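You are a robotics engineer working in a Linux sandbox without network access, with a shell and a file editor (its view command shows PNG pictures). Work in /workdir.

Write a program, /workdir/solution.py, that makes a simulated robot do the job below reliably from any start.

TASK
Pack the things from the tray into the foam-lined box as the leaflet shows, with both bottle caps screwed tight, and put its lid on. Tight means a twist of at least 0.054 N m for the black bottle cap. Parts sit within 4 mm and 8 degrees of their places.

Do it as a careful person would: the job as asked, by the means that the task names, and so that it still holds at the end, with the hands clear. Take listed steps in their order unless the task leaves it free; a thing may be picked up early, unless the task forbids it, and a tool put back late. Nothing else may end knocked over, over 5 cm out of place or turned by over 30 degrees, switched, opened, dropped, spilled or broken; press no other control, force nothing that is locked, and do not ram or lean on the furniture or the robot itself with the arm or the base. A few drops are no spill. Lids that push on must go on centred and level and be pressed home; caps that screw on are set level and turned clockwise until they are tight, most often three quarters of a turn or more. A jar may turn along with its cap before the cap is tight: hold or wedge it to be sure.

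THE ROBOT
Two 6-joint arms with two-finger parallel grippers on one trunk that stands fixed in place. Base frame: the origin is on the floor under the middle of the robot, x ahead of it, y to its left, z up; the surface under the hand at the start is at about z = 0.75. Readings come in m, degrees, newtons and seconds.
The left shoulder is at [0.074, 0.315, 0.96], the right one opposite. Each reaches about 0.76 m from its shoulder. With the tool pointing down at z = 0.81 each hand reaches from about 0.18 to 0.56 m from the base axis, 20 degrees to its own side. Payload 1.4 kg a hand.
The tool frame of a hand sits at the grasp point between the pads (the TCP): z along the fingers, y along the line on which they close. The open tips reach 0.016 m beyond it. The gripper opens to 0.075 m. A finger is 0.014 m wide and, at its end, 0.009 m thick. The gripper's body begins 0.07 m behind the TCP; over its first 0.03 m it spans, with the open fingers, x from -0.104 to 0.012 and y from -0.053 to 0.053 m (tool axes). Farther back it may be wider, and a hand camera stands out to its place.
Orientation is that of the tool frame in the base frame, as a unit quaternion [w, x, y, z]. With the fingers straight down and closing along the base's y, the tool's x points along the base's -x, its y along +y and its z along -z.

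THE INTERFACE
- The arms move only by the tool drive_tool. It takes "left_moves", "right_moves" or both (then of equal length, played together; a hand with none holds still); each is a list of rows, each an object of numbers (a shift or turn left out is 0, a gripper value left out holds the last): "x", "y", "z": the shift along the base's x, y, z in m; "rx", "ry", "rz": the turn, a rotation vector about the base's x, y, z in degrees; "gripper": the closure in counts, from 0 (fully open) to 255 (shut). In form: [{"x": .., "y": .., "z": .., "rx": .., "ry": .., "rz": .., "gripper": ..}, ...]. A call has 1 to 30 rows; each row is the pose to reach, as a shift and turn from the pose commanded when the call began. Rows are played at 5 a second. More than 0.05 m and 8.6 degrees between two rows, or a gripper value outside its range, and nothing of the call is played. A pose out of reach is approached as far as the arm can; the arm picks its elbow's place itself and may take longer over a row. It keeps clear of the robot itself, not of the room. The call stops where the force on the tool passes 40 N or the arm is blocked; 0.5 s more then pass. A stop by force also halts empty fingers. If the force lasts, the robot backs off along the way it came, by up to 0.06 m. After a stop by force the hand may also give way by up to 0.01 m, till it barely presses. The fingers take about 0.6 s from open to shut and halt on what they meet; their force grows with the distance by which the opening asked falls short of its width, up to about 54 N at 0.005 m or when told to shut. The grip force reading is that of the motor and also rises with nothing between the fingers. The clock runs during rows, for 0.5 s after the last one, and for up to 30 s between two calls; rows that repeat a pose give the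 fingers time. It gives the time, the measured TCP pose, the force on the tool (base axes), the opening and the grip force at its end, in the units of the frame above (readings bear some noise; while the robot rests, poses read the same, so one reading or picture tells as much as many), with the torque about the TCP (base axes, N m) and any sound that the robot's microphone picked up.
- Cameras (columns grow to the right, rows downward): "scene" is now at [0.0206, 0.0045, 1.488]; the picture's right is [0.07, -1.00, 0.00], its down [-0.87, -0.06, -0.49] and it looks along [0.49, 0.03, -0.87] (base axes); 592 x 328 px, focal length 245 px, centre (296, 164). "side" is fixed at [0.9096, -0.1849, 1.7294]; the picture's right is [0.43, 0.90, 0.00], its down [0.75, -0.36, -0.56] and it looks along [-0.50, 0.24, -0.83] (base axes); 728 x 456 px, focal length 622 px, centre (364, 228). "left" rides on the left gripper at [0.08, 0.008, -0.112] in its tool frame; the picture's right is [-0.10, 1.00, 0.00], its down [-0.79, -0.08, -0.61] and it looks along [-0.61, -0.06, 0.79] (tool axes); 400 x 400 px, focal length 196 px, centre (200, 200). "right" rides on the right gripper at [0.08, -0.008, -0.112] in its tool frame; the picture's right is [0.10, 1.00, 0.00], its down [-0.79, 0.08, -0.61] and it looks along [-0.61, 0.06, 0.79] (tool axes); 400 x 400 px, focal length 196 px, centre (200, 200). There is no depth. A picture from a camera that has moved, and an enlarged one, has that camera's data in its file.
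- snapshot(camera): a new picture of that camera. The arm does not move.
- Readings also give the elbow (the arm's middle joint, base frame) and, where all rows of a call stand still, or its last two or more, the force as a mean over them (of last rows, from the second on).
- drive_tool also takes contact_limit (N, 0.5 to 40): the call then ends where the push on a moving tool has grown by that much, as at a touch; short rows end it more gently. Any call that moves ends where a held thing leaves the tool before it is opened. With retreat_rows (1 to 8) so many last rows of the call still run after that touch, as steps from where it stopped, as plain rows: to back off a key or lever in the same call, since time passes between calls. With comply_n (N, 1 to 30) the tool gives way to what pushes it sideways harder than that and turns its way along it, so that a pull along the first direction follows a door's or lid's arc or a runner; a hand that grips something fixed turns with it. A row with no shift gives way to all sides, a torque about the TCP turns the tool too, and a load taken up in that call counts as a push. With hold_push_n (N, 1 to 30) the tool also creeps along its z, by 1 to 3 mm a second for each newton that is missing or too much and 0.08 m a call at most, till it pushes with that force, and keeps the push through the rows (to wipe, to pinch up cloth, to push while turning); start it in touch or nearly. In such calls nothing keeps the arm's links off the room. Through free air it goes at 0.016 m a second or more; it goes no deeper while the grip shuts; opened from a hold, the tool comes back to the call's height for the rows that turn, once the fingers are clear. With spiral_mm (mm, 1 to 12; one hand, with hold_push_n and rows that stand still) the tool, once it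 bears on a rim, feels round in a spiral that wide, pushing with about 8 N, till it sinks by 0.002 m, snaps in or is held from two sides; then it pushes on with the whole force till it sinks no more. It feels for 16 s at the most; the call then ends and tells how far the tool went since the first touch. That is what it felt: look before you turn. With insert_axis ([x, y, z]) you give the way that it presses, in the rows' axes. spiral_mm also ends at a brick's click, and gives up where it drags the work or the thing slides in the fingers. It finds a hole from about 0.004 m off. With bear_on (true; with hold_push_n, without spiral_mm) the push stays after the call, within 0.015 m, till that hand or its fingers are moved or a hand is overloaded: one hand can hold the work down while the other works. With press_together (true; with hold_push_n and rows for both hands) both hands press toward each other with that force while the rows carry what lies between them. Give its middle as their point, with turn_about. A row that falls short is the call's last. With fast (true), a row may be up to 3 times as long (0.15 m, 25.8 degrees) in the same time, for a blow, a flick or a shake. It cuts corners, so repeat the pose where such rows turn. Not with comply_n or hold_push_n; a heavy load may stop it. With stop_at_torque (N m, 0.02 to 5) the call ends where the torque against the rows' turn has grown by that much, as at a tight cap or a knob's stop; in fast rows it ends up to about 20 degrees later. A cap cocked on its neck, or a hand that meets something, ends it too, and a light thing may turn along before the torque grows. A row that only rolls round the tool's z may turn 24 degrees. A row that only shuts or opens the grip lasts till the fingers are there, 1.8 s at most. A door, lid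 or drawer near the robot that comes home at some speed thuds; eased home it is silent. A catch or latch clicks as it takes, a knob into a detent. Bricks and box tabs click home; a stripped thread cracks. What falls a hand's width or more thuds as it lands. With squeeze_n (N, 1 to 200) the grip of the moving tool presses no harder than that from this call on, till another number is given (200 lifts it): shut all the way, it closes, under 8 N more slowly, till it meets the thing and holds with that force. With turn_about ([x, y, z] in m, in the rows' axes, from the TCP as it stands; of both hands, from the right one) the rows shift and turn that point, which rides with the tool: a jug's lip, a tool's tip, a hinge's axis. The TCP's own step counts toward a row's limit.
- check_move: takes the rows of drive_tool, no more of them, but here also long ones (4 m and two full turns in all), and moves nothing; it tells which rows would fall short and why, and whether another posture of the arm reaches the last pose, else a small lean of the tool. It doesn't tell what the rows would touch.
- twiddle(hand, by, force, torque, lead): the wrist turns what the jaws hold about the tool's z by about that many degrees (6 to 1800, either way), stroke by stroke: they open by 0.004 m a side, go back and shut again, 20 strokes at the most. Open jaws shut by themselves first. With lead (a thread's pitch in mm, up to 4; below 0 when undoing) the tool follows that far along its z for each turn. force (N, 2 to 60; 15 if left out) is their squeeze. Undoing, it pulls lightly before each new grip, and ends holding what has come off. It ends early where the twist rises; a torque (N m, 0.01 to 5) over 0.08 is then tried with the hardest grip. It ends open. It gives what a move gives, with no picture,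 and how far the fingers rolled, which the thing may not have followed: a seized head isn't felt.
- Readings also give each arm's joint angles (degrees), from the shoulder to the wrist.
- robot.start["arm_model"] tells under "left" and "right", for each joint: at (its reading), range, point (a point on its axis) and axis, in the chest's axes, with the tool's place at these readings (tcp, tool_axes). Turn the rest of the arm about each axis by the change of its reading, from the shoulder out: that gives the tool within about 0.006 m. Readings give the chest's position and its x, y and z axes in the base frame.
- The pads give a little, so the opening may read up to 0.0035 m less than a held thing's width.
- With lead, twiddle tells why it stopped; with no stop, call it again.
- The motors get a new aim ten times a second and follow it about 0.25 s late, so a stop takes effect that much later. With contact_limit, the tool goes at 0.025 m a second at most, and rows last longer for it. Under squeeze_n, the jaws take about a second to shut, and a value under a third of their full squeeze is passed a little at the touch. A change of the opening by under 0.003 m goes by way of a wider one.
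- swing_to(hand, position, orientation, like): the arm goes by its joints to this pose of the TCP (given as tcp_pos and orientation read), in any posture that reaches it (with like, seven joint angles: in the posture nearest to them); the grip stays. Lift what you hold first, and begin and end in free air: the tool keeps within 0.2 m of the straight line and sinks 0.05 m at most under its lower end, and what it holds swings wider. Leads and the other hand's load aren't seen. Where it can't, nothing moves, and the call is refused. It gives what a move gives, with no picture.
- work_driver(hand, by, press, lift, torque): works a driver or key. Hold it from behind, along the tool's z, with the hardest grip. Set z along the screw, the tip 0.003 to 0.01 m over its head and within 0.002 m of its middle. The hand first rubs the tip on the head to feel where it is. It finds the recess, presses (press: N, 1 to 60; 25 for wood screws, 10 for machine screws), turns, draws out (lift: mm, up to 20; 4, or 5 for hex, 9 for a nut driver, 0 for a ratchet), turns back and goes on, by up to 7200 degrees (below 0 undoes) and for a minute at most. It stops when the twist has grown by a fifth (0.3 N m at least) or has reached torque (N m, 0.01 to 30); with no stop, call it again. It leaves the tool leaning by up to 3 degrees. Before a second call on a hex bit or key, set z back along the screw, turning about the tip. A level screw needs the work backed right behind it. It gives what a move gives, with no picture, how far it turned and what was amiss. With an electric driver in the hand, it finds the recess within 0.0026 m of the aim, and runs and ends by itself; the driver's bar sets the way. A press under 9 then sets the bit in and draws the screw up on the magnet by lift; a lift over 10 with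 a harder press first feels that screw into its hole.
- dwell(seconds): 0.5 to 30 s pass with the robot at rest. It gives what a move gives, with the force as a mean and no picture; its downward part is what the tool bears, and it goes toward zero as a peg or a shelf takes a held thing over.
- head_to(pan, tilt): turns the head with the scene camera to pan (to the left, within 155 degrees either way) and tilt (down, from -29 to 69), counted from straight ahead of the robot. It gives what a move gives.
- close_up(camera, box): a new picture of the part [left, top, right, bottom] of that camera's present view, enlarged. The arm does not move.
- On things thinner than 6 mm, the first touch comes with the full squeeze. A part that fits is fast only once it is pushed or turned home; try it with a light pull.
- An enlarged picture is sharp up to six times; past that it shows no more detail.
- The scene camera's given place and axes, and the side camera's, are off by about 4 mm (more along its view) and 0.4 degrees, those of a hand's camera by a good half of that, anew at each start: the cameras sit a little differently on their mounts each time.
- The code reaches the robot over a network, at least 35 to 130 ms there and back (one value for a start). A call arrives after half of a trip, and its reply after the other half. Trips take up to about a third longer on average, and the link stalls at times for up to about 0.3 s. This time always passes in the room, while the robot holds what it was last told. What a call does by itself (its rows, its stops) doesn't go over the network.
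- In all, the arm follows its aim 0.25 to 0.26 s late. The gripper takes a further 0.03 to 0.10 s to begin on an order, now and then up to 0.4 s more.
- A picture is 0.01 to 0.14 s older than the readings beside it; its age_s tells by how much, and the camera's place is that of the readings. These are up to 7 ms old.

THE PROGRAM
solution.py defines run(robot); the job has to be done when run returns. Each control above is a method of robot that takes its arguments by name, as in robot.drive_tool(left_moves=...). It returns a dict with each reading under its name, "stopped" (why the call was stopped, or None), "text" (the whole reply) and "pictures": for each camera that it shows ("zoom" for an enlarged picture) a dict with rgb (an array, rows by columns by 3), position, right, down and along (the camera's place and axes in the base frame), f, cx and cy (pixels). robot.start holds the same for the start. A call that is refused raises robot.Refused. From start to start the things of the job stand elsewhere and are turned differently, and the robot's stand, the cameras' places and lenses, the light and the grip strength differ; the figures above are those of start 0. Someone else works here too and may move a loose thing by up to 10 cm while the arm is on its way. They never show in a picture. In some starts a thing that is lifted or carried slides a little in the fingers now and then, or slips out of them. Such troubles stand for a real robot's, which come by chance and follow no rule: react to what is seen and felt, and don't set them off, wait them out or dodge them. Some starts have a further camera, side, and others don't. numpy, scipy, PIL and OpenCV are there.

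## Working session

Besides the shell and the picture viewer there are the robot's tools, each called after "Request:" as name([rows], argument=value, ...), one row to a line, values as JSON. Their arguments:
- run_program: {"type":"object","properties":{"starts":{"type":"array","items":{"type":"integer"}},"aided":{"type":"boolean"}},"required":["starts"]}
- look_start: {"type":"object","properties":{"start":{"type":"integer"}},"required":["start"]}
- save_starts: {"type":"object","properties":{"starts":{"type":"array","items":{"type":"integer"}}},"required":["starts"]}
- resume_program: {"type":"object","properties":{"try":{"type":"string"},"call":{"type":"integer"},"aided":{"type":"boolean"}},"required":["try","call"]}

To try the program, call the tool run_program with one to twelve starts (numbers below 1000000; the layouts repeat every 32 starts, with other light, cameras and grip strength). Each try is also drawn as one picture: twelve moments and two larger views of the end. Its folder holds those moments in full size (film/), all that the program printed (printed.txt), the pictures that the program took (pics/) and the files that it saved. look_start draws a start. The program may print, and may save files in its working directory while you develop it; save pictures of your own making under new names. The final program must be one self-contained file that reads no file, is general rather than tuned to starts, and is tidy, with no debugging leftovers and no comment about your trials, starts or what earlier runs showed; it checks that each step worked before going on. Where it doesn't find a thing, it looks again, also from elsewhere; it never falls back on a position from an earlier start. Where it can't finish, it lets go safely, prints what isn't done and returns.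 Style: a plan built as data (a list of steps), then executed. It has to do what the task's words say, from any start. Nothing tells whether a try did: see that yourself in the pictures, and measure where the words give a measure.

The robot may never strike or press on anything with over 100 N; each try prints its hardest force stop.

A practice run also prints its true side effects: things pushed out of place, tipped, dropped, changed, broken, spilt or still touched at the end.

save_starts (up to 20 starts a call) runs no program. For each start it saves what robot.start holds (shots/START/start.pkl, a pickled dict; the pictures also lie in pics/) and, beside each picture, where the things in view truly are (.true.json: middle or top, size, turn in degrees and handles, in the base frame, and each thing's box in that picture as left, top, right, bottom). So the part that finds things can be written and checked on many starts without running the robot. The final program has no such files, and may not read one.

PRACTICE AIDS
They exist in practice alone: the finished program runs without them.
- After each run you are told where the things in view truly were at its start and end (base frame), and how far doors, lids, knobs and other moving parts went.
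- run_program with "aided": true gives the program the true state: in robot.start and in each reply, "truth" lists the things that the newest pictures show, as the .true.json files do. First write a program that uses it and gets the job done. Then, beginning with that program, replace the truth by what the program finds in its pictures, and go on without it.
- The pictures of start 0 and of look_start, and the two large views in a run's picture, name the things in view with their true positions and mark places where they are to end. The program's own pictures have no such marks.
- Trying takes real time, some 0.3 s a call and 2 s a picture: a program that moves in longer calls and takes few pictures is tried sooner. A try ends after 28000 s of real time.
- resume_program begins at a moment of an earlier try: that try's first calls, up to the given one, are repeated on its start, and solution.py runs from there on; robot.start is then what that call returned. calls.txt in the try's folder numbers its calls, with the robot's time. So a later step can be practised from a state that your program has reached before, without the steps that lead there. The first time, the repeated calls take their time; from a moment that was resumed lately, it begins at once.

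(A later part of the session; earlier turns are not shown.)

Request:
run_program(starts=[208,209,210,211,214,215,216,217,218,219])

```text
start 208: the program ran to its end; ended at 1313 s after 798 calls; force stops 0; side effects: none; picture: runs/037_start208/film.png
truly, at the start (base frame, m): foam-lined travel box middle [0.416, 0.057, 0.795], turned -90.0 degrees; brown bath oil bottle middle [0.45, 0.31, 0.785], turned -16.0 degrees; teal mouthwash bottle middle [0.571, 0.439, 0.785], turned 6.0 degrees; blue travel battery middle [0.623, 0.435, 0.787], turned -90.0 degrees; blue travel battery middle [0.623, 0.295, 0.787], turned -90.0 degrees; pink soap carton middle [0.493, 0.49, 0.782], turned 72.0 degrees; black travel adaptor middle [0.563, 0.563, 0.781], turned -26.0 degrees; white mat heater middle [0.563, 0.331, 0.79], turned 64.0 degrees; orange cube charger middle [0.423, 0.261, 0.782], turned -118.0 degrees; white cable reel middle [0.75, 0.284, 0.78], turned 34.0 degrees; red cable reel middle [0.544, 0.384, 0.784], turned -8.0 degrees; white shower gel tube middle [0.548, 0.238, 0.792], turned 50.0 degrees; green hand cream tube middle [0.447, 0.414, 0.792], turned -132.0 degrees; yellow plaster carton middle [0.367, 0.332, 0.779], turned -90.0 degrees; purple cotton bud carton middle [0.511, 0.432, 0.79], turned -113.0 degrees; beige thread carton middle [0.354, 0.234, 0.777], turned -32.0 degrees
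truly, at the end (base frame, m): foam-lined travel box middle [0.417, 0.057, 0.795], turned -90.0 degrees; brown bath oil bottle middle [0.362, 0.075, 0.791], turned -89.0 degrees; teal mouthwash bottle middle [0.363, 0.04, 0.791], turned -89.0 degrees; blue travel battery middle [0.478, 0.134, 0.793], turned 90.0 degrees; blue travel battery middle [0.478, -0.02, 0.793], turned -90.0 degrees; pink soap carton middle [0.477, 0.057, 0.788], turned 90.0 degrees; black travel adaptor middle [0.422, 0.156, 0.791], turned -90.0 degrees; white mat heater middle [0.422, 0.091, 0.796], turned -90.0 degrees; orange cube charger middle [0.421, 0.043, 0.788], turned 89.0 degrees; white cable reel middle [0.422, 0.0, 0.79], turned -90.0 degrees; red cable reel middle [0.423, -0.049, 0.79], turned -90.0 degrees; white shower gel tube middle [0.362, 0.116, 0.798], turned -89.0 degrees; green hand cream tube middle [0.361, 0.002, 0.798], turned 91.0 degrees; yellow plaster carton middle [0.361, 0.163, 0.785], turned 90.0 degrees; purple cotton bud carton middle [0.362, -0.033, 0.796], turned 90.0 degrees; beige thread carton middle [0.361, -0.062, 0.783], turned 89.0 degrees
The box is packed and closed.

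start 209: the program ran to its end; ended at 1346 s after 775 calls; force stops 0; side effects: none; picture: runs/037_start209/film.png
truly, at the start (base frame, m): foam-lined travel box middle [0.351, -0.06, 0.795], turned -89.0 degrees; brown bath oil bottle middle [0.377, 0.274, 0.785], turned 164.0 degrees; teal mouthwash bottle middle [0.444, 0.368, 0.785], turned 69.0 degrees; blue travel battery middle [0.523, 0.335, 0.787], turned -90.0 degrees; blue travel battery middle [0.523, 0.195, 0.787], turned -90.0 degrees; pink soap carton middle [0.316, 0.348, 0.782], turned 95.0 degrees; black travel adaptor middle [0.51, 0.481, 0.781], turned -1.0 degrees; white mat heater middle [0.615, 0.265, 0.786], turned -170.0 degrees; orange cube charger middle [0.395, 0.23, 0.782], turned -90.0 degrees; white cable reel middle [0.595, 0.147, 0.78], turned -174.0 degrees; red cable reel middle [0.31, 0.282, 0.784], turned 107.0 degrees; white shower gel tube middle [0.472, 0.275, 0.792], turned 176.0 degrees; green hand cream tube middle [0.357, 0.355, 0.792], turned 107.0 degrees; yellow plaster carton middle [0.465, 0.171, 0.779], turned -147.0 degrees; purple cotton bud carton middle [0.286, 0.171, 0.79], turned -4.0 degrees; beige thread carton middle [0.275, 0.355, 0.777], turned 95.0 degrees
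truly, at the end (base frame, m): foam-lined travel box middle [0.351, -0.06, 0.795], turned -89.0 degrees; brown bath oil bottle middle [0.296, -0.044, 0.791], turned 93.0 degrees; teal mouthwash bottle middle [0.296, -0.08, 0.791], turned 92.0 degrees; blue travel battery middle [0.41, 0.018, 0.793], turned 91.0 degrees; blue travel battery middle [0.414, -0.136, 0.793], turned -89.0 degrees; pink soap carton middle [0.411, -0.058, 0.788], turned 91.0 degrees; black travel adaptor middle [0.354, 0.039, 0.791], turned -88.0 degrees; white mat heater middle [0.355, -0.027, 0.796], turned 91.0 degrees; orange cube charger middle [0.357, -0.075, 0.788], turned -88.0 degrees; white cable reel middle [0.357, -0.119, 0.79], turned 90.0 degrees; red cable reel middle [0.359, -0.166, 0.79], turned 91.0 degrees; white shower gel tube middle [0.294, -0.003, 0.798], turned 92.0 degrees; green hand cream tube middle [0.298, -0.117, 0.798], turned -89.0 degrees; yellow plaster carton middle [0.293, 0.044, 0.785], turned 92.0 degrees; purple cotton bud carton middle [0.297, -0.151, 0.796], turned -89.0 degrees; beige thread carton middle [0.298, -0.181, 0.783], turned 91.0 degrees
The box is packed and closed.

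start 210: the program ran to its end; ended at 1930 s after 957 calls; force stops 0; side effects: none; picture: runs/037_start210/film.png
truly, at the start (base frame, m): foam-lined travel box middle [0.386, -0.059, 0.795], turned -94.0 degrees; brown bath oil bottle middle [0.377, 0.312, 0.785], turned -96.0 degrees; teal mouthwash bottle middle [0.317, 0.298, 0.785], turned -90.0 degrees; blue travel battery middle [0.558, 0.472, 0.783], turned 10.0 degrees; blue travel battery middle [0.573, 0.195, 0.787], turned -90.0 degrees; pink soap carton middle [0.358, 0.204, 0.782], turned -133.0 degrees; black travel adaptor middle [0.509, 0.36, 0.785], turned -90.0 degrees; white mat heater middle [0.509, 0.265, 0.79], turned -90.0 degrees; orange cube charger middle [0.428, 0.189, 0.782], turned 65.0 degrees; white cable reel middle [0.652, 0.161, 0.78], turned 124.0 degrees; red cable reel middle [0.57, 0.374, 0.784], turned -131.0 degrees; white shower gel tube middle [0.366, 0.145, 0.792], turned 154.0 degrees; green hand cream tube middle [0.392, 0.393, 0.792], turned 49.0 degrees; yellow plaster carton middle [0.317, 0.232, 0.779], turned -90.0 degrees; purple cotton bud carton middle [0.514, 0.187, 0.79], turned -164.0 degrees; beige thread carton middle [0.369, 0.271, 0.777], turned 161.0 degrees
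truly, at the end (base frame, m): foam-lined travel box middle [0.387, -0.059, 0.795], turned -94.0 degrees; brown bath oil bottle middle [0.333, -0.037, 0.791], turned 87.0 degrees; teal mouthwash bottle middle [0.331, -0.074, 0.791], turned 86.0 degrees; blue travel battery middle [0.452, 0.015, 0.793], turned -94.0 degrees; blue travel battery middle [0.443, -0.138, 0.793], turned -94.0 degrees; pink soap carton middle [0.447, -0.063, 0.788], turned -94.0 degrees; black travel adaptor middle [0.399, 0.04, 0.791], turned 86.0 degrees; white mat heater middle [0.393, -0.025, 0.796], turned 87.0 degrees; orange cube charger middle [0.391, -0.075, 0.788], turned 86.0 degrees; white cable reel middle [0.388, -0.118, 0.79], turned 87.0 degrees; red cable reel middle [0.384, -0.166, 0.79], turned 86.0 degrees; white shower gel tube middle [0.334, 0.003, 0.798], turned 88.0 degrees; green hand cream tube middle [0.328, -0.11, 0.798], turned -96.0 degrees; yellow plaster carton middle [0.338, 0.049, 0.785], turned -94.0 degrees; purple cotton bud carton middle [0.327, -0.145, 0.796], turned 86.0 degrees; beige thread carton middle [0.324, -0.174, 0.783], turned -93.0 degrees
Trouble in "find the parts": not found: white tube
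The box is packed and closed.

start 211: the program ran to its end; ended at 1435 s after 834 calls; force stops 0; side effects: none; picture: runs/037_start211/film.png
truly, at the start (base frame, m): foam-lined travel box middle [0.417, -0.065, 0.795], turned -81.0 degrees; brown bath oil bottle middle [0.443, 0.144, 0.785], turned 58.0 degrees; teal mouthwash bottle middle [0.385, 0.325, 0.785], turned 43.0 degrees; blue travel battery middle [0.695, 0.329, 0.783], turned -85.0 degrees; blue travel battery middle [0.569, 0.153, 0.787], turned 153.0 degrees; pink soap carton middle [0.479, 0.303, 0.782], turned 47.0 degrees; black travel adaptor middle [0.606, 0.469, 0.781], turned -16.0 degrees; white mat heater middle [0.553, 0.278, 0.79], turned 102.0 degrees; orange cube charger middle [0.495, 0.23, 0.782], turned -90.0 degrees; white cable reel middle [0.711, 0.241, 0.78], turned 106.0 degrees; red cable reel middle [0.437, 0.238, 0.784], turned 19.0 degrees; white shower gel tube middle [0.561, 0.218, 0.792], turned 87.0 degrees; green hand cream tube middle [0.431, 0.365, 0.792], turned -90.0 degrees; yellow plaster carton middle [0.372, 0.388, 0.779], turned -119.0 degrees; purple cotton bud carton middle [0.49, 0.132, 0.79], turned 85.0 degrees; beige thread carton middle [0.431, 0.298, 0.777], turned -90.0 degrees
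truly, at the end (base frame, m): foam-lined travel box middle [0.417, -0.065, 0.795], turned -81.0 degrees; brown bath oil bottle middle [0.361, -0.056, 0.791], turned 100.0 degrees; teal mouthwash bottle middle [0.366, -0.092, 0.791], turned 99.0 degrees; blue travel battery middle [0.49, -0.132, 0.793], turned -81.0 degrees; blue travel battery middle [0.466, 0.021, 0.793], turned 99.0 degrees; pink soap carton middle [0.477, -0.057, 0.788], turned 99.0 degrees; black travel adaptor middle [0.408, 0.034, 0.791], turned -81.0 degrees; white mat heater middle [0.418, -0.032, 0.796], turned -81.0 degrees; orange cube charger middle [0.426, -0.08, 0.788], turned 99.0 degrees; white cable reel middle [0.432, -0.122, 0.79], turned 99.0 degrees; red cable reel middle [0.438, -0.169, 0.79], turned -83.0 degrees; white shower gel tube middle [0.355, -0.016, 0.798], turned 100.0 degrees; green hand cream tube middle [0.372, -0.128, 0.798], turned 99.0 degrees; yellow plaster carton middle [0.348, 0.031, 0.785], turned 99.0 degrees; purple cotton bud carton middle [0.377, -0.161, 0.796], turned 99.0 degrees; beige thread carton middle [0.382, -0.192, 0.783], turned 99.0 degrees
The box is packed and closed.

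start 214: the program ran to its end; ended at 1283 s after 780 calls; force stops 0; side effects: none; picture: runs/037_start214/film.png
truly, at the start (base frame, m): foam-lined travel box middle [0.354, 0.008, 0.795], turned -90.0 degrees; brown bath oil bottle middle [0.26, 0.391, 0.785], turned 0.0 degrees; teal mouthwash bottle middle [0.352, 0.333, 0.785], turned 111.0 degrees; blue travel battery middle [0.523, 0.385, 0.787], turned -90.0 degrees; blue travel battery middle [0.523, 0.245, 0.787], turned -90.0 degrees; pink soap carton middle [0.309, 0.288, 0.782], turned -26.0 degrees; black travel adaptor middle [0.459, 0.41, 0.785], turned -90.0 degrees; white mat heater middle [0.604, 0.221, 0.786], turned -75.0 degrees; orange cube charger middle [0.434, 0.341, 0.782], turned -106.0 degrees; white cable reel middle [0.479, 0.225, 0.784], turned 36.0 degrees; red cable reel middle [0.411, 0.404, 0.784], turned 111.0 degrees; white shower gel tube middle [0.298, 0.226, 0.792], turned 147.0 degrees; green hand cream tube middle [0.331, 0.415, 0.792], turned -90.0 degrees; yellow plaster carton middle [0.267, 0.282, 0.779], turned -90.0 degrees; purple cotton bud carton middle [0.41, 0.206, 0.79], turned 44.0 degrees; beige thread carton middle [0.352, 0.199, 0.777], turned 59.0 degrees
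truly, at the end (base frame, m): foam-lined travel box middle [0.354, 0.008, 0.795], turned -90.0 degrees; teal mouthwash bottle middle [0.299, -0.011, 0.791], turned 93.0 degrees; blue travel battery middle [0.415, 0.084, 0.793], turned -90.0 degrees; blue travel battery middle [0.415, -0.07, 0.793], turned 90.0 degrees; pink soap carton middle [0.415, 0.008, 0.788], turned -90.0 degrees; black travel adaptor middle [0.359, 0.105, 0.791], turned 90.0 degrees; orange cube charger middle [0.359, -0.007, 0.788], turned -90.0 degrees; red cable reel middle [0.36, -0.099, 0.79], turned 90.0 degrees; white shower gel tube middle [0.299, 0.066, 0.798], turned 92.0 degrees; green hand cream tube middle [0.299, -0.049, 0.798], turned 90.0 degrees; yellow plaster carton middle [0.298, 0.113, 0.785], turned -90.0 degrees; purple cotton bud carton middle [0.3, -0.082, 0.796], turned -90.0 degrees; travel box lid middle [0.354, 0.008, 0.838], turned -90.0 degrees; red switch of the socket block middle [0.33, 0.655, 0.778], turned to -12.0 degrees (shut -12.0, open 12.0); grey serving tray middle [0.395, 0.315, 0.756], turned -90.0 degrees
truly, parts that move: red switch of the socket block turns from -12 (shut) to 12 (open) degrees: -12 at the start, -12 to -12 on the way, -12 at the end
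The box is packed and closed.

start 215: the program ran to its end; ended at 1820 s after 912 calls; force stops 0; side effects: none; picture: runs/037_start215/film.png
truly, at the start (base frame, m): foam-lined travel box middle [0.359, -0.059, 0.795], turned -83.0 degrees; brown bath oil bottle middle [0.394, 0.168, 0.785], turned 44.0 degrees; teal mouthwash bottle middle [0.332, 0.384, 0.785], turned -12.0 degrees; blue travel battery middle [0.532, 0.463, 0.783], turned -159.0 degrees; blue travel battery middle [0.573, 0.195, 0.787], turned -90.0 degrees; pink soap carton middle [0.51, 0.192, 0.782], turned -158.0 degrees; black travel adaptor middle [0.523, 0.346, 0.785], turned 114.0 degrees; white mat heater middle [0.521, 0.259, 0.79], turned 21.0 degrees; orange cube charger middle [0.445, 0.23, 0.782], turned -90.0 degrees; white cable reel middle [0.66, 0.233, 0.78], turned -44.0 degrees; red cable reel middle [0.44, 0.388, 0.784], turned -91.0 degrees; white shower gel tube middle [0.587, 0.281, 0.792], turned -7.0 degrees; green hand cream tube middle [0.591, 0.336, 0.792], turned 113.0 degrees; yellow plaster carton middle [0.337, 0.214, 0.779], turned 64.0 degrees; purple cotton bud carton middle [0.384, 0.256, 0.79], turned 140.0 degrees; beige thread carton middle [0.331, 0.268, 0.777], turned -120.0 degrees
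truly, at the end (base frame, m): foam-lined travel box middle [0.359, -0.059, 0.795], turned -83.0 degrees; brown bath oil bottle middle [0.303, -0.048, 0.791], turned -81.0 degrees; teal mouthwash bottle middle [0.308, -0.084, 0.791], turned -83.0 degrees; blue travel battery middle [0.41, 0.025, 0.793], turned 97.0 degrees; blue travel battery middle [0.43, -0.127, 0.793], turned -83.0 degrees; pink soap carton middle [0.42, -0.052, 0.788], turned -83.0 degrees; black travel adaptor middle [0.352, 0.04, 0.791], turned -83.0 degrees; white mat heater middle [0.361, -0.026, 0.796], turned -83.0 degrees; orange cube charger middle [0.365, -0.074, 0.788], turned 98.0 degrees; white cable reel middle [0.37, -0.115, 0.79], turned -83.0 degrees; red cable reel middle [0.378, -0.164, 0.79], turned 97.0 degrees; white shower gel tube middle [0.298, -0.007, 0.798], turned -83.0 degrees; green hand cream tube middle [0.311, -0.121, 0.798], turned 98.0 degrees; yellow plaster carton middle [0.292, 0.039, 0.785], turned 97.0 degrees; purple cotton bud carton middle [0.314, -0.154, 0.796], turned 97.0 degrees; beige thread carton middle [0.319, -0.185, 0.783], turned 97.0 degrees
Trouble in "find the parts": not found: white tube
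The box is packed and closed.

start 216: the program ran to its end; ended at 1494 s after 841 calls; force stops 0; side effects: none; picture: runs/037_start216/film.png
truly, at the start (base frame, m): foam-lined travel box middle [0.452, 0.04, 0.795], turned -91.0 degrees; brown bath oil bottle middle [0.409, 0.328, 0.785], turned 55.0 degrees; teal mouthwash bottle middle [0.537, 0.241, 0.785], turned 60.0 degrees; blue travel battery middle [0.623, 0.435, 0.787], turned -90.0 degrees; blue travel battery middle [0.707, 0.288, 0.783], turned -96.0 degrees; pink soap carton middle [0.495, 0.395, 0.782], turned -90.0 degrees; black travel adaptor middle [0.559, 0.46, 0.785], turned -90.0 degrees; white mat heater middle [0.559, 0.365, 0.79], turned -90.0 degrees; orange cube charger middle [0.539, 0.303, 0.782], turned -95.0 degrees; white cable reel middle [0.622, 0.345, 0.784], turned -20.0 degrees; red cable reel middle [0.48, 0.337, 0.784], turned -138.0 degrees; white shower gel tube middle [0.431, 0.265, 0.792], turned -90.0 degrees; green hand cream tube middle [0.431, 0.465, 0.792], turned -90.0 degrees; yellow plaster carton middle [0.367, 0.332, 0.779], turned -90.0 degrees; purple cotton bud carton middle [0.628, 0.261, 0.79], turned 138.0 degrees; beige thread carton middle [0.402, 0.394, 0.777], turned -40.0 degrees
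truly, at the end (base frame, m): foam-lined travel box middle [0.452, 0.041, 0.795], turned -91.0 degrees; brown bath oil bottle middle [0.397, 0.059, 0.791], turned -87.0 degrees; blue travel battery middle [0.514, 0.118, 0.793], turned 89.0 degrees; blue travel battery middle [0.511, -0.037, 0.793], turned -91.0 degrees; pink soap carton middle [0.512, 0.039, 0.788], turned -90.0 degrees; black travel adaptor middle [0.458, 0.139, 0.791], turned -91.0 degrees; white mat heater middle [0.456, 0.073, 0.796], turned 90.0 degrees; orange cube charger middle [0.457, 0.026, 0.788], turned -91.0 degrees; white cable reel middle [0.456, -0.017, 0.79], turned -92.0 degrees; red cable reel middle [0.455, -0.066, 0.79], turned 90.0 degrees; white shower gel tube middle [0.397, 0.099, 0.798], turned -91.0 degrees; green hand cream tube middle [0.396, -0.015, 0.798], turned 88.0 degrees; yellow plaster carton middle [0.398, 0.146, 0.785], turned -91.0 degrees; purple cotton bud carton middle [0.396, -0.049, 0.796], turned -91.0 degrees; beige thread carton middle [0.395, -0.078, 0.783], turned -91.0 degrees; travel box lid middle [0.451, 0.041, 0.838], turned -91.0 degrees
The box is packed and closed.

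start 217: the program ran to its end; ended at 1521 s after 925 calls; force stops 0; side effects: none; picture: runs/037_start217/film.png
truly, at the start (base frame, m): foam-lined travel box middle [0.38, -0.067, 0.795], turned -88.0 degrees; brown bath oil bottle middle [0.388, 0.261, 0.785], turned -65.0 degrees; teal mouthwash bottle middle [0.317, 0.298, 0.785], turned -90.0 degrees; blue travel battery middle [0.628, 0.376, 0.783], turned 92.0 degrees; blue travel battery middle [0.573, 0.195, 0.787], turned -90.0 degrees; pink soap carton middle [0.334, 0.208, 0.782], turned -42.0 degrees; black travel adaptor middle [0.509, 0.36, 0.785], turned -90.0 degrees; white mat heater middle [0.51, 0.222, 0.79], turned 1.0 degrees; orange cube charger middle [0.445, 0.23, 0.782], turned -90.0 degrees; white cable reel middle [0.634, 0.273, 0.78], turned -75.0 degrees; red cable reel middle [0.559, 0.312, 0.784], turned -71.0 degrees; white shower gel tube middle [0.537, 0.13, 0.792], turned -93.0 degrees; green hand cream tube middle [0.39, 0.136, 0.792], turned -134.0 degrees; yellow plaster carton middle [0.491, 0.144, 0.779], turned 54.0 degrees; purple cotton bud carton middle [0.445, 0.298, 0.79], turned -104.0 degrees; beige thread carton middle [0.403, 0.324, 0.777], turned 10.0 degrees
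truly, at the end (base frame, m): foam-lined travel box middle [0.38, -0.067, 0.795], turned -88.0 degrees; brown bath oil bottle middle [0.325, -0.051, 0.791], turned -86.0 degrees; blue travel battery middle [0.445, -0.142, 0.793], turned 92.0 degrees; blue travel battery middle [0.438, 0.012, 0.793], turned -88.0 degrees; pink soap carton middle [0.441, -0.065, 0.788], turned -87.0 degrees; black travel adaptor middle [0.381, 0.032, 0.791], turned 93.0 degrees; white mat heater middle [0.384, -0.033, 0.796], turned -87.0 degrees; orange cube charger middle [0.386, -0.082, 0.788], turned -88.0 degrees; white cable reel middle [0.388, -0.125, 0.79], turned -88.0 degrees; red cable reel middle [0.39, -0.174, 0.79], turned -88.0 degrees; white shower gel tube middle [0.322, -0.011, 0.798], turned -87.0 degrees; purple cotton bud carton middle [0.329, -0.158, 0.796], turned 92.0 degrees; beige thread carton middle [0.329, -0.188, 0.783], turned -88.0 degrees; travel box lid middle [0.38, -0.067, 0.838], turned -87.0 degrees; black bottle cap middle [0.326, -0.087, 0.822], turned 69.0 degrees; red switch of the socket block middle [0.38, 0.605, 0.778], turned to -12.0 degrees (shut -12.0, open 12.0)
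truly, parts that move: red switch of the socket block turns from -12 (shut) to 12 (open) degrees: -12 at the start, -12 to -12 on the way, -12 at the end
Trouble in "check the box and put the lid on": the lid has slipped out of the fingers
The box is packed and closed.

start 218: the program ran to its end; ended at 1341 s after 803 calls; force stops 0; side effects: none; picture: runs/037_start218/film.png
truly, at the start (base frame, m): foam-lined travel box middle [0.318, -0.116, 0.795], turned -93.0 degrees; brown bath oil bottle middle [0.31, 0.205, 0.785], turned -130.0 degrees; teal mouthwash bottle middle [0.267, 0.248, 0.785], turned -90.0 degrees; blue travel battery middle [0.523, 0.285, 0.787], turned -90.0 degrees; blue travel battery middle [0.523, 0.145, 0.787], turned -90.0 degrees; pink soap carton middle [0.395, 0.245, 0.782], turned -90.0 degrees; black travel adaptor middle [0.438, 0.312, 0.785], turned -51.0 degrees; white mat heater middle [0.606, 0.199, 0.786], turned -135.0 degrees; orange cube charger middle [0.353, 0.304, 0.782], turned 86.0 degrees; white cable reel middle [0.472, 0.213, 0.784], turned -82.0 degrees; red cable reel middle [0.293, 0.337, 0.784], turned 101.0 degrees; white shower gel tube middle [0.346, 0.097, 0.792], turned -111.0 degrees; green hand cream tube middle [0.312, 0.15, 0.792], turned -97.0 degrees; yellow plaster carton middle [0.267, 0.182, 0.779], turned -90.0 degrees; purple cotton bud carton middle [0.337, 0.345, 0.79], turned 13.0 degrees; beige thread carton middle [0.311, 0.264, 0.777], turned 89.0 degrees
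truly, at the end (base frame, m): foam-lined travel box middle [0.318, -0.116, 0.795], turned -93.0 degrees; brown bath oil bottle middle [0.264, -0.095, 0.791], turned 88.0 degrees; teal mouthwash bottle middle [0.262, -0.131, 0.791], turned 86.0 degrees; blue travel battery middle [0.383, -0.042, 0.793], turned -94.0 degrees; blue travel battery middle [0.375, -0.196, 0.793], turned -93.0 degrees; pink soap carton middle [0.378, -0.12, 0.788], turned -93.0 degrees; black travel adaptor middle [0.329, -0.017, 0.791], turned -93.0 degrees; white mat heater middle [0.325, -0.082, 0.796], turned 87.0 degrees; orange cube charger middle [0.322, -0.132, 0.788], turned 87.0 degrees; white cable reel middle [0.32, -0.173, 0.79], turned -93.0 degrees; red cable reel middle [0.316, -0.223, 0.79], turned -93.0 degrees; white shower gel tube middle [0.266, -0.054, 0.798], turned -93.0 degrees; green hand cream tube middle [0.26, -0.168, 0.798], turned -93.0 degrees; yellow plaster carton middle [0.269, -0.007, 0.785], turned -93.0 degrees; purple cotton bud carton middle [0.257, -0.202, 0.796], turned -93.0 degrees; beige thread carton middle [0.256, -0.232, 0.783], turned -93.0 degrees
The box is packed and closed.

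start 219: the program ran to its end; ended at 2204 s after 999 calls; force stops 0; side effects: none; picture: runs/037_start219/film.png
truly, at the start (base frame, m): foam-lined travel box middle [0.416, -0.107, 0.795], turned -82.0 degrees; brown bath oil bottle middle [0.431, 0.182, 0.785], turned -90.0 degrees; teal mouthwash bottle middle [0.351, 0.263, 0.785], turned -28.0 degrees; blue travel battery middle [0.567, 0.31, 0.787], turned -130.0 degrees; blue travel battery middle [0.623, 0.145, 0.787], turned -90.0 degrees; pink soap carton middle [0.642, 0.346, 0.782], turned -3.0 degrees; black travel adaptor middle [0.591, 0.411, 0.781], turned -3.0 degrees; white mat heater middle [0.562, 0.185, 0.79], turned 4.0 degrees; orange cube charger middle [0.354, 0.317, 0.782], turned -126.0 degrees; white cable reel middle [0.576, 0.13, 0.784], turned 147.0 degrees; red cable reel middle [0.495, 0.315, 0.784], turned -90.0 degrees; white shower gel tube middle [0.406, 0.133, 0.792], turned -126.0 degrees; green hand cream tube middle [0.405, 0.327, 0.792], turned -49.0 degrees; yellow plaster carton middle [0.474, 0.249, 0.779], turned 120.0 degrees; purple cotton bud carton middle [0.639, 0.245, 0.79], turned -43.0 degrees; beige thread carton middle [0.458, 0.139, 0.777], turned 142.0 degrees
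truly, at the end (base frame, m): foam-lined travel box middle [0.418, -0.092, 0.795], turned -78.0 degrees; brown bath oil bottle middle [0.36, -0.086, 0.791], turned -78.0 degrees; teal mouthwash bottle middle [0.401, -0.286, 0.79], turned 147.0 degrees; blue travel battery middle [0.567, 0.31, 0.787], turned -130.0 degrees; blue travel battery middle [0.623, 0.145, 0.787], turned -90.0 degrees; pink soap carton middle [0.642, 0.346, 0.782], turned -3.0 degrees; black travel adaptor middle [0.591, 0.411, 0.781], turned -3.0 degrees; white mat heater middle [0.562, 0.186, 0.79], turned 4.0 degrees; orange cube charger middle [0.354, 0.318, 0.782], turned -127.0 degrees; white cable reel middle [0.576, 0.13, 0.784], turned 147.0 degrees; red cable reel middle [0.495, 0.316, 0.784], turned -90.0 degrees; white shower gel tube middle [0.451, 0.106, 0.761], turned -117.0 degrees; green hand cream tube middle [0.405, 0.328, 0.792], turned -50.0 degrees; yellow plaster carton middle [0.474, 0.25, 0.779], turned 120.0 degrees; purple cotton bud carton middle [0.639, 0.245, 0.79], turned -43.0 degrees; beige thread carton middle [0.349, 0.201, 0.777], turned 90.0 degrees
Trouble in "pack the bottles": the brown bottle does not go into its place
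Trouble in "screw on the teal bottle's cap": the cap is not where it was
Trouble in "screw on the teal bottle's cap": the cap does not go into its place
Trouble in "screw on the teal bottle's cap": the teal bottle is not where it was
Trouble in "screw on the teal bottle's cap": the teal bottle is not where it was
Trouble in "screw on the teal bottle's cap": the cap is not where it was
Trouble in "screw on the teal bottle's cap": the white tube is not where it was
Trouble in "screw on the teal bottle's cap": the teal bottle is not where it was
Trouble in "screw on the teal bottle's cap": the teal bottle is not where it was
Trouble in "screw on the teal bottle's cap": the teal bottle is not where it was
Not done: screw on the teal bottle's cap; screw on the brown bottle's cap; pack the soap and the batteries; pack the plugs; pack the reels; pack the tubes; pack the cartons; check the box and put the lid on; take the hands away
```

```bash
cd /workdir; awk -F'[][ ]' '$2>=0 && $2<=400' runs/037_start219/log.txt | grep -v -E "seek" | cut -c1-190 | head -190
```

```text
[0 0s 1c] == find the box and calibrate the arms 1
[4 7s 3c] spot 0.93 660 [ 0.42  -0.109  0.749] -81.9675584278198
[4 7s 5c] spot 0.87 740 [ 0.42  -0.107  0.75 ] -82.02094277525471
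[4 7s 5c] spot 0.81 253 [0.501 0.214 0.75 ] 1.1099965566594534
[4 7s 5c] spot 0.9 261 [0.5   0.215 0.752] -0.00420326220572304
[24 51s 12c] cal right [0.7 0.3 0.4 0.4 0.6 0.4 0.5 0.5 0.5 0.5]
[26 56s 12c] still 0.93 0.93
[46 98s 20c] cal left [1.1 0.5 0.5 0.4 0.5 0.8 0.6 0.7 0.4 0.4]
[48 105s 21c] still 0.93 0.93
[48 105s 21c] saved 1
[48 105s 21c] == find the lid 1
[55 119s 23c] spot 0.91 712 [ 0.422 -0.428  0.75 ] -93.66433015139005
[55 119s 23c] saved 2
[55 119s 23c] == find the parts 1
[83 186s 25c] tray 0.76 1173 [1.5 -3.0 0.5 | -0.1 -0.1 0.0]
[83 186s 52c] saved 3
[83 186s 52c] == pack the bottles 1
[85 217s 52c]  print teal bottle 0.59 [ 0.    -1.232]
[87 221s 52c]  print teal bottle 0.59 [ 1.759 -1.232]
[87 221s 55c] teal bottle teal bottle left final cost 3.6 slant 15 tilt -0 [ 3.365  0.    50.557] [ 0. -1.  0.]
[89 227s 55c]  sight 0.72 147 [0.5 -0.3 -0.4 | 0.1 0.0 -0.0]
[90 227s 55c]  around box 0.83 476
[93 230s 55c]  sight 0.69 137 [-0.4 0.2 -0.0 | 0.2 -0.0 -0.7]
[94 232s 55c]  down [0.1 0.9 -1.2 | -0.1 0.2 0.1] [ 1.1 -0.8  0. ]
[96 233s 55c]  last sight 0.66 145 [-0.4 -0.3 0.2 | -0.0 -0.1 0.0]
[97 234s 55c]  grip 0.023 0.024 [0.6 0.1 0.3 | -0.1 0.0 -0.0] [ 1.3 -0.7  2.1]
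[100 237s 56c]  hold 0.71 0.78 110 [-0.2 -0.6 0.0 | -0.4 -0.1 0.1] [-1.3 -0.8 -2.1 | -0.9 -2.4 0.2] 1
[100 237s 56c]  opening 0.023
[103 242s 56c]  hold 0.8 0.78 112 [0.0 0.2 0.4 | 0.1 -0.3 0.0] [0.4 -0.1 0.8 | -0.1 -0.3 0.2] 1
[103 242s 56c]  box 0.93 731 [-0.3 -0.4 0.2 | -0.0 0.1 0.2]
[106 246s 56c]  hold 0.67 0.74 112 [0.3 -0.6 -0.1 | -0.7 -0.1 -0.0] [-0.8 -0.4 -2.3 | -0.5 -2.9 -0.2] 1
[106 246s 58c]  hold 0.67 0.74 112 [0.3 -0.6 -0.1 | -0.7 -0.1 -0.0] [-0.8 -0.4 -2.3 | -0.5 -2.9 -0.2] 21
[106 246s 58c]  box 0.93 257 [-0.6 0.6 0.2 | -0.0 -0.0 -0.2]
[108 251s 58c]  at [1.1 1.2 4.0 | 0.2 -0.3 -0.2]
[109 252s 58c]  in [-0.4 0.3 -11.9 | 0.0 0.1 0.2] [-0.1 -1.1 -0.4]
[113 256s 59c]  box 0.92 255 [0.2 0.4 -0.4 | 0.2 0.0 -0.0]
[113 256s 59c]  seated teal bottle 0.74 0.7 123 [0.1 0.3 1.4 | -0.1 0.9 -0.0] [-1.6 0.6 6.0 | 0.6 5.4 -0.2]
[115 260s 59c]  print brown bottle 0.71 [1.616 0.   ]
[117 264s 59c]  print brown bottle 0.66 [2.476 0.   ]
[120 271s 59c]  print brown bottle 0.69 [ 2.476 -0.909]
[120 271s 60c] brown bottle brown bottle left final cost 3.5 slant 15 tilt 0 [-3.365  0.    50.557] [0. 1. 0.]
[122 275s 60c]  sight 0.67 147 [0.8 1.5 0.3 | 0.2 -0.0 0.9]
[123 275s 60c]  around box 0.0 0
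[126 278s 61c]  sight 0.71 145 [-0.2 -0.6 -0.1 | 0.2 -0.0 -0.2]
[127 279s 61c]  down [-0.6 -0.0 -0.9 | 0.1 0.0 -0.1] [ 0.7 -0.4 -0.3]
[128 279s 61c]  last sight 0.67 137 [-0.4 -0.3 -0.4 | 0.1 -0.1 0.0]
[129 280s 61c]  grip 0.0231 0.024 [0.2 1.2 2.4 | -0.2 -0.1 0.2] [0.5 0.2 1.1]
[132 283s 61c]  hold 0.74 0.79 119 [1.3 -0.5 -0.1 | -0.7 -1.1 0.2] [2.8 -0.2 -3.0 | -0.3 2.3 0.1] 1
[132 283s 61c]  opening 0.0231
[135 291s 62c]  hold 0.75 0.75 113 [0.0 -0.2 0.4 | -0.3 0.3 0.3] [1.9 -0.7 -0.1 | -0.9 -1.7 0.2] 1
[135 291s 62c]  box 0.91 765 [-0.2 0.1 0.3 | 0.1 0.0 -0.0]
[138 295s 62c]  hold 0.68 0.73 117 [1.2 -0.2 0.3 | -0.4 -0.7 0.2] [2.4 0.4 -1.9 | 0.4 1.8 0.1] 1
[138 295s 65c]  hold 0.68 0.73 117 [1.2 -0.2 0.3 | -0.4 -0.7 0.2] [2.4 0.4 -1.9 | 0.4 1.8 0.1] 21
[138 295s 65c]  box 0.91 249 [0.0 0.4 0.1 | -0.1 -0.1 0.1]
[141 302s 65c]  at [-0.3 -0.7 1.9 | 0.0 -0.0 0.2]
[142 304s 65c]  in [1.1 0.6 -7.6 | 0.3 -0.2 -0.0] [ 0.8 -1.1  0.1]
[143 304s 65c]  box 0.92 141 [-0.0 -0.1 0.1 | 0.1 0.1 -0.0]
[143 304s 65c]  rests 0.61 108 [2.3 0.8 0.0 | 0.5 0.5 -0.1] [1.2 0.1 -0.0 | 0.3 0.7 -0.1]
[146 309s 65c]  in [0.6 0.7 -7.7 | 0.4 0.1 -0.2] [0.3 0.2 0.6]
[147 309s 65c]  box 0.91 134 [-0.3 0.1 0.2 | -0.0 0.1 -0.1]
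[147 309s 65c]  rests 0.66 83 [-3.2 1.3 -0.1 | -0.7 -0.5 -0.2] [-3.8 0.3 -0.1 | -1.1 -0.5 -0.1]
[150 313s 65c]  in [-0.9 -0.2 -4.5 | -0.4 0.1 -0.0] [0.  0.4 3.1]
[151 313s 66c]  box 0.92 143 [0.1 0.0 -0.1 | -0.0 0.0 -0.0]
[151 313s 66c]  rests 0.66 48 [-0.7 -0.1 0.1 | 0.7 0.9 0.3] [0.3 0.8 0.1 | 1.1 0.8 0.3]
[154 318s 66c]  in [-0.5 0.3 -0.2 | 0.1 0.4 0.1] [0.  0.1 4.5]
[155 318s 66c]  box 0.92 149 [0.3 -0.1 -0.2 | 0.0 0.0 0.0]
[155 318s 66c]  rests 0.68 47 [0.0 1.4 0.1 | 1.2 0.3 -0.1] [0.1 0.2 0.1 | 1.1 -0.1 -0.2]
[158 322s 66c]  in [-0.6 0.7 -0.6 | 0.9 0.2 0.1] [-1.6  1.6  4.4]
[159 322s 66c]  box 0.92 141 [-0.0 0.2 -0.7 | 0.0 0.1 -0.1]
[159 322s 66c]  rests 0.73 53 [-4.0 0.6 -0.1 | 1.3 0.2 0.0] [-2.3 0.3 -0.1 | 0.4 0.0 -0.1]
[162 327s 66c]  in [-2.0 0.5 -0.5 | 0.3 0.8 0.1] [0.8 0.6 7.1]
[163 327s 66c]  box 0.92 134 [0.9 -0.5 -0.6 | 0.0 0.0 -0.2]
[163 327s 66c]  rests 0.63 62 [-2.1 -0.3 -0.0 | -0.7 1.0 0.2] [-0.2 -0.6 -0.0 | -0.9 0.3 -0.2]
[166 331s 66c]  in [-1.9 -0.6 -0.5 | -0.3 0.6 -0.1] [0.  0.5 4.7]
[167 331s 67c]  box 0.92 136 [1.2 -0.8 -0.4 | 0.0 -0.0 -0.1]
[167 331s 67c]  rests 0.74 53 [-3.7 2.0 0.1 | 0.5 1.9 0.1] [-0.3 0.4 0.1 | 0.9 1.3 0.1]
[170 335s 67c]  in [-1.7 -0.7 -0.4 | 0.5 1.4 -0.2] [0.4 0.2 6.6]
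[171 335s 67c]  box 0.92 136 [1.7 -1.3 -0.5 | 0.0 -0.1 -0.3]
[171 335s 67c]  rests 0.72 53 [-4.0 -0.6 -0.0 | 0.7 1.4 -0.1] [0.2 0.1 -0.0 | 0.2 -0.1 -0.1]
[174 339s 67c]  in [-0.5 -1.3 -0.4 | 0.1 0.9 -0.3] [ 1.3 -0.1  6.9]
[175 339s 67c]  box 0.91 144 [2.7 -2.2 -0.5 | 0.0 -0.1 -0.2]
[175 339s 67c]  rests 0.74 53 [-1.9 0.9 0.1 | 0.2 2.1 -0.0] [-0.2 -0.4 0.1 | 0.1 1.1 0.0]
[178 343s 67c]  in [-0.5 -1.9 -0.3 | 0.3 0.8 0.0] [-0.9  2.2  5.4]
[179 343s 67c]  box 0.91 145 [3.4 -2.3 -0.6 | 0.0 -0.1 -0.1]
[179 343s 68c]  rests 0.72 58 [-4.6 1.2 -0.0 | 0.2 0.4 -0.0] [0.8 0.1 -0.1 | -0.0 -0.5 -0.1]
[182 347s 68c]  in [3.5 -1.6 -0.5 | -0.0 0.3 0.3] [-0.8  3.4  4.7]
[183 347s 68c]  box 0.9 155 [6.3 -2.2 -0.5 | 0.1 -0.0 0.4]
[183 347s 68c]  rests 0.74 51 [-2.1 -0.9 -0.0 | -0.0 0.1 0.1] [0.1 0.1 -0.0 | 0.2 -0.2 0.2]
[186 351s 68c]  in [5.3 -2.0 -0.9 | 0.0 -0.2 0.4] [-0.3  2.   6.3]
[187 351s 68c]  box 0.71 160 [6.1 -3.0 -0.6 | 0.3 -0.6 0.2]
[187 351s 68c]  rests 0.72 58 [0.0 2.4 -0.1 | -1.0 -0.0 0.1] [0.1 -0.3 -0.1 | -0.7 -0.5 -0.0]
[190 354s 68c]  in [5.8 -2.5 -0.9 | 0.1 -0.5 0.3] [ 0.8 -0.5  5.8]
[191 354s 68c]  box 0.64 159 [4.3 -3.4 1.6 | -0.1 -0.2 0.2]
[191 354s 68c]  rests 0.66 57 [-2.2 0.4 -0.2 | 0.3 -1.1 0.2] [-1.9 0.3 -0.2 | 0.1 -0.8 0.0]
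[193 357s 68c] TROUBLE pack the bottles Trouble('the brown bottle does not go into its place') enter:2036<insert:2043<deliver:1917<pack:1888<attempt:2312
[193 357s 68c] == pack the bottles 2
[198 362s 69c]  hold 0.37 0.4 57 [0.4 0.6 0.6 | -0.1 0.3 -0.2] [-6.6 0.9 -6.0 | -0.4 3.9 -0.4] 1
[198 362s 71c]  hold 0.37 0.67 57 [0.4 0.6 0.6 | -0.1 0.3 -0.2] [3.5 -1.1 -20.7 | -0.7 -1.6 -0.1] 21
[204 378s 71c]  set down [-0.6 -1.2 0.8 | 0.1 0.1 -0.2] [-0.2  0.6  5. ]
[208 382s 71c]  sight 0.7 147 [1.8 0.8 0.1 | -0.0 0.1 0.3]
[216 401s 74c] spot 0.93 1516 [ 0.42  -0.119  0.75 ] -80.66491761326924
[216 401s 74c] follow [9.5 -2.0 -0.6 | 0.1 0.2 1.3]
[223 422s 76c] spot 0.91 671 [ 0.422 -0.428  0.751] -93.74892465106451
[223 422s 78c] brown bottle brown bottle left final cost 5.0 slant 30 tilt -0 [ 6.5    0.    49.258] [ 0. -1.  0.]
[226 437s 78c]  sight 0.64 139 [0.9 -1.8 0.6 | -0.1 -0.0 -1.0]
[227 437s 78c]  around box 0.83 229
[231 440s 79c]  sight 0.67 147 [-0.4 -0.6 0.1 | -0.1 -0.1 0.3]
[232 442s 79c]  down [-0.7 1.4 -1.4 | -0.3 -0.2 -0.1] [ 0.3 -0.4 -0.3]
[234 443s 79c]  last sight 0.68 145 [-0.2 0.1 -0.4 | 0.3 0.1 0.1]
[235 444s 79c]  grip 0.0227 0.024 [-0.1 -0.1 0.2 | 0.0 0.0 0.1] [-1.  -0.5 -1.1]
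[238 447s 79c]  hold 0.73 0.76 117 [-0.9 -0.7 -0.2 | -0.5 0.5 -0.2] [-1.7 -0.3 -1.3 | -0.2 -2.1 -0.2] 1
[238 447s 79c]  opening 0.0227
[240 451s 80c]  hold 0.75 0.81 116 [-0.8 -1.0 0.2 | -0.3 0.5 -0.1] [-2.4 -0.4 -1.4 | -0.2 -1.8 -0.4] 1
[240 451s 80c]  box 0.91 799 [0.3 0.2 -0.1 | 0.1 0.1 -0.0]
[243 455s 80c]  hold 0.72 0.8 117 [-0.4 -0.3 -0.2 | -0.3 0.2 0.2] [-2.7 -0.7 -1.6 | -0.7 -1.9 -0.1] 1
[243 455s 80c]  box 0.9 306 [-0.6 -0.6 0.8 | -0.0 0.1 -0.0]
[246 460s 80c]  at [0.0 -0.1 4.7 | -0.1 -0.1 -0.0]
[247 461s 80c]  in [0.5 0.7 -8.0 | 0.3 -0.2 -0.1] [ 2.4 -1.8 -0.1]
[251 465s 80c]  box 0.91 308 [0.0 1.7 -0.6 | 0.3 -0.2 -0.0]
[251 465s 81c]  seated brown bottle 0.78 0.63 110 [-0.0 0.3 -1.3 | -0.3 -0.3 -0.5] [0.4 -0.1 6.8 | 1.1 6.7 0.1]
[251 465s 81c] saved 4
[251 465s 81c] == screw on the teal bottle's cap 1
[251 465s 93c] cap teal cap right final cost 4.6 slant 0 tilt -0 [ 0.   0.  26.6] [-0.5   -0.866  0.   ]
[256 492s 93c]  sight 0.87 56 [-0.6 1.5 0.1 | 0.0 -0.0 -0.1]
[257 492s 93c]  around box 0.97 214
[259 494s 93c]  sight 0.11 69 [-0.3 -1.7 -0.1 | 0.0 -0.0 0.0]
[259 494s 93c] TROUBLE screw on the teal bottle's cap Lost('the cap is not where it was') sight:1726<reach_round:1957<pick:1966<pack:1887<screw_on:2194
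[259 494s 93c] == screw on the teal bottle's cap 2
[268 513s 96c] spot 0.93 1344 [ 0.42  -0.119  0.75 ] -80.67610989028796
[268 513s 96c] follow [-0.2 1.5 -0.1 | 0.3 0.0 0.1]
[275 533s 98c] spot 0.93 661 [ 0.422 -0.428  0.749] -93.7512847598488
[303 601s 101c] tray 0.82 674 [-1.7 -1.3 -1.5 | -0.0 0.1 0.3]
[310 638s 122c] confirm cap [(0.22, 75), (0.28, 56), (0.25, 42)] [0.425 0.081 0.765]
[317 666s 134c] confirm cap [(0.21, 70), (0.18, 52), (0.22, 55)] [0.435 0.076 0.764]
[338 716s 175c] thread None left rest cost 4.0 slant 0 tilt 0 [ 0.  0. 36.] [0. 1. 0.]
[340 751s 175c]  sight 0.85 73 [-0.3 -0.0 -0.5 | -0.0 -0.0 1.1]
[341 751s 175c]  around box 0.95 57
[344 753s 175c]  sight 0.82 84 [0.1 -0.5 0.1 | -0.0 -0.1 0.6]
[345 755s 175c]  down [0.9 0.2 1.0 | 0.2 -0.0 0.3] [ 2.  -2.1 -0.3]
[348 756s 176c]  last sight 0.79 84 [0.6 0.7 0.0 | 0.0 0.0 0.0]
[349 758s 176c]  grip 0.019 0.02 [-0.1 -0.3 0.2 | -0.0 0.0 0.0] [ 0.4 -1.   0.4]
[352 761s 176c]  hold 0.79 0.75 59 [0.6 0.1 -0.0 | -0.3 -0.4 -0.1] [0.6 0.0 -0.0 | -0.0 -0.4 -0.0] 1
[352 761s 176c]  opening 0.019
[354 764s 176c]  hold 0.9 0.92 72 [0.7 0.0 -0.2 | -0.3 -0.4 0.0] [1.1 0.1 -0.9 | -0.0 -0.3 0.0] 1
[355 764s 176c]  around box 0.93 202
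[359 771s 177c]  set down [0.1 -0.4 -1.2 | -0.0 0.1 -0.1] [-0.1 -0.2  3.7]
[363 775s 177c]  sight 0.78 84 [-1.3 0.1 -0.2 | -0.0 -0.1 -0.5]
[363 775s 205c] cap teal cap left rest cost 7.0 slant 15 tilt 0 [-4.375  1.172 26.004] [0.259 0.966 0.   ]
[365 806s 205c]  sight 0.74 60 [-0.7 -0.3 0.2 | -0.0 0.0 -0.1]
[366 806s 205c]  around box 0.92 414
[368 808s 205c]  sight 0.67 62 [0.0 -0.2 0.0 | -0.0 -0.0 -0.0]
[369 809s 205c]  down [0.6 -0.5 -0.4 | -0.0 -0.2 -0.1] [-0.3  0.2  1.1]
[370 809s 205c]  last sight 0.67 62 [0.2 0.1 0.0 | 0.0 0.0 -0.0]
[371 811s 205c]  grip 0.0194 0.020622053116575258 [1.8 0.3 1.9 | -0.1 0.5 0.1] [ 0.  -0.1  0.5]
[374 814s 206c]  hold 0.5 0.58 39 [0.7 0.1 0.4 | -0.0 -0.1 0.0] [1.9 -0.4 -0.7 | -0.3 -2.0 0.0] 1
[374 814s 206c]  opening 0.0194
[376 816s 206c]  hold 0.6 0.7 42 [0.2 0.3 0.0 | 0.1 0.1 0.0] [1.4 -0.3 0.4 | -0.8 -3.3 0.0] 1
[377 816s 206c]  around box 0.93 169
[381 824s 206c]  set down [0.1 0.1 -0.0 | 0.0 -0.1 0.1] [-0.2  0.   4. ]
[385 828s 207c]  sight 0.76 60 [0.2 -0.3 0.3 | -0.0 -0.0 -0.1]
[385 828s 216c] cap teal cap left final cost 4.2 slant 15 tilt 0 [-0.    -4.529 26.004] [ 1. -0.  0.]
[387 841s 216c]  sight 0.77 46 [-0.7 0.2 -0.0 | 0.0 -0.0 -0.2]
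[388 841s 216c]  around box 0.0 0
[391 844s 216c]  sight 0.76 52 [0.6 -0.1 0.0 | 0.0 0.0 0.0]
[392 846s 217c]  down [-0.8 0.3 -0.6 | 0.2 0.0 0.1] [-0.9  0.2  0. ]
[393 846s 217c]  last sight 0.78 55 [0.2 0.1 -0.1 | 0.0 -0.0 -0.0]
[394 847s 217c]  grip 0.0198 0.020622053116575258 [-0.7 -0.3 1.8 | -0.1 -0.2 -0.2] [0.3 0.  1.3]
[397 850s 217c]  hold 0.84 0.82 41 [0.2 -0.1 -0.2 | 0.0 0.1 -0.0] [0.2 -0.2 -0.6 | -0.1 0.2 -0.0] 1
[397 850s 217c]  opening 0.0198
[399 854s 217c]  hold 0.75 0.77 41 [0.1 -0.0 -0.2 | -0.1 -0.0 -0.0] [0.0 -0.4 -1.6 | 0.1 0.0 -0.0] 1
[399 854s 217c]  box 0.93 641 [-0.1 0.2 0.3 | 0.0 0.0 0.2]
[400 854s 218c]  sight 0.83 96 [0.3 0.1 0.0 | -0.1 0.2 -0.6]
```

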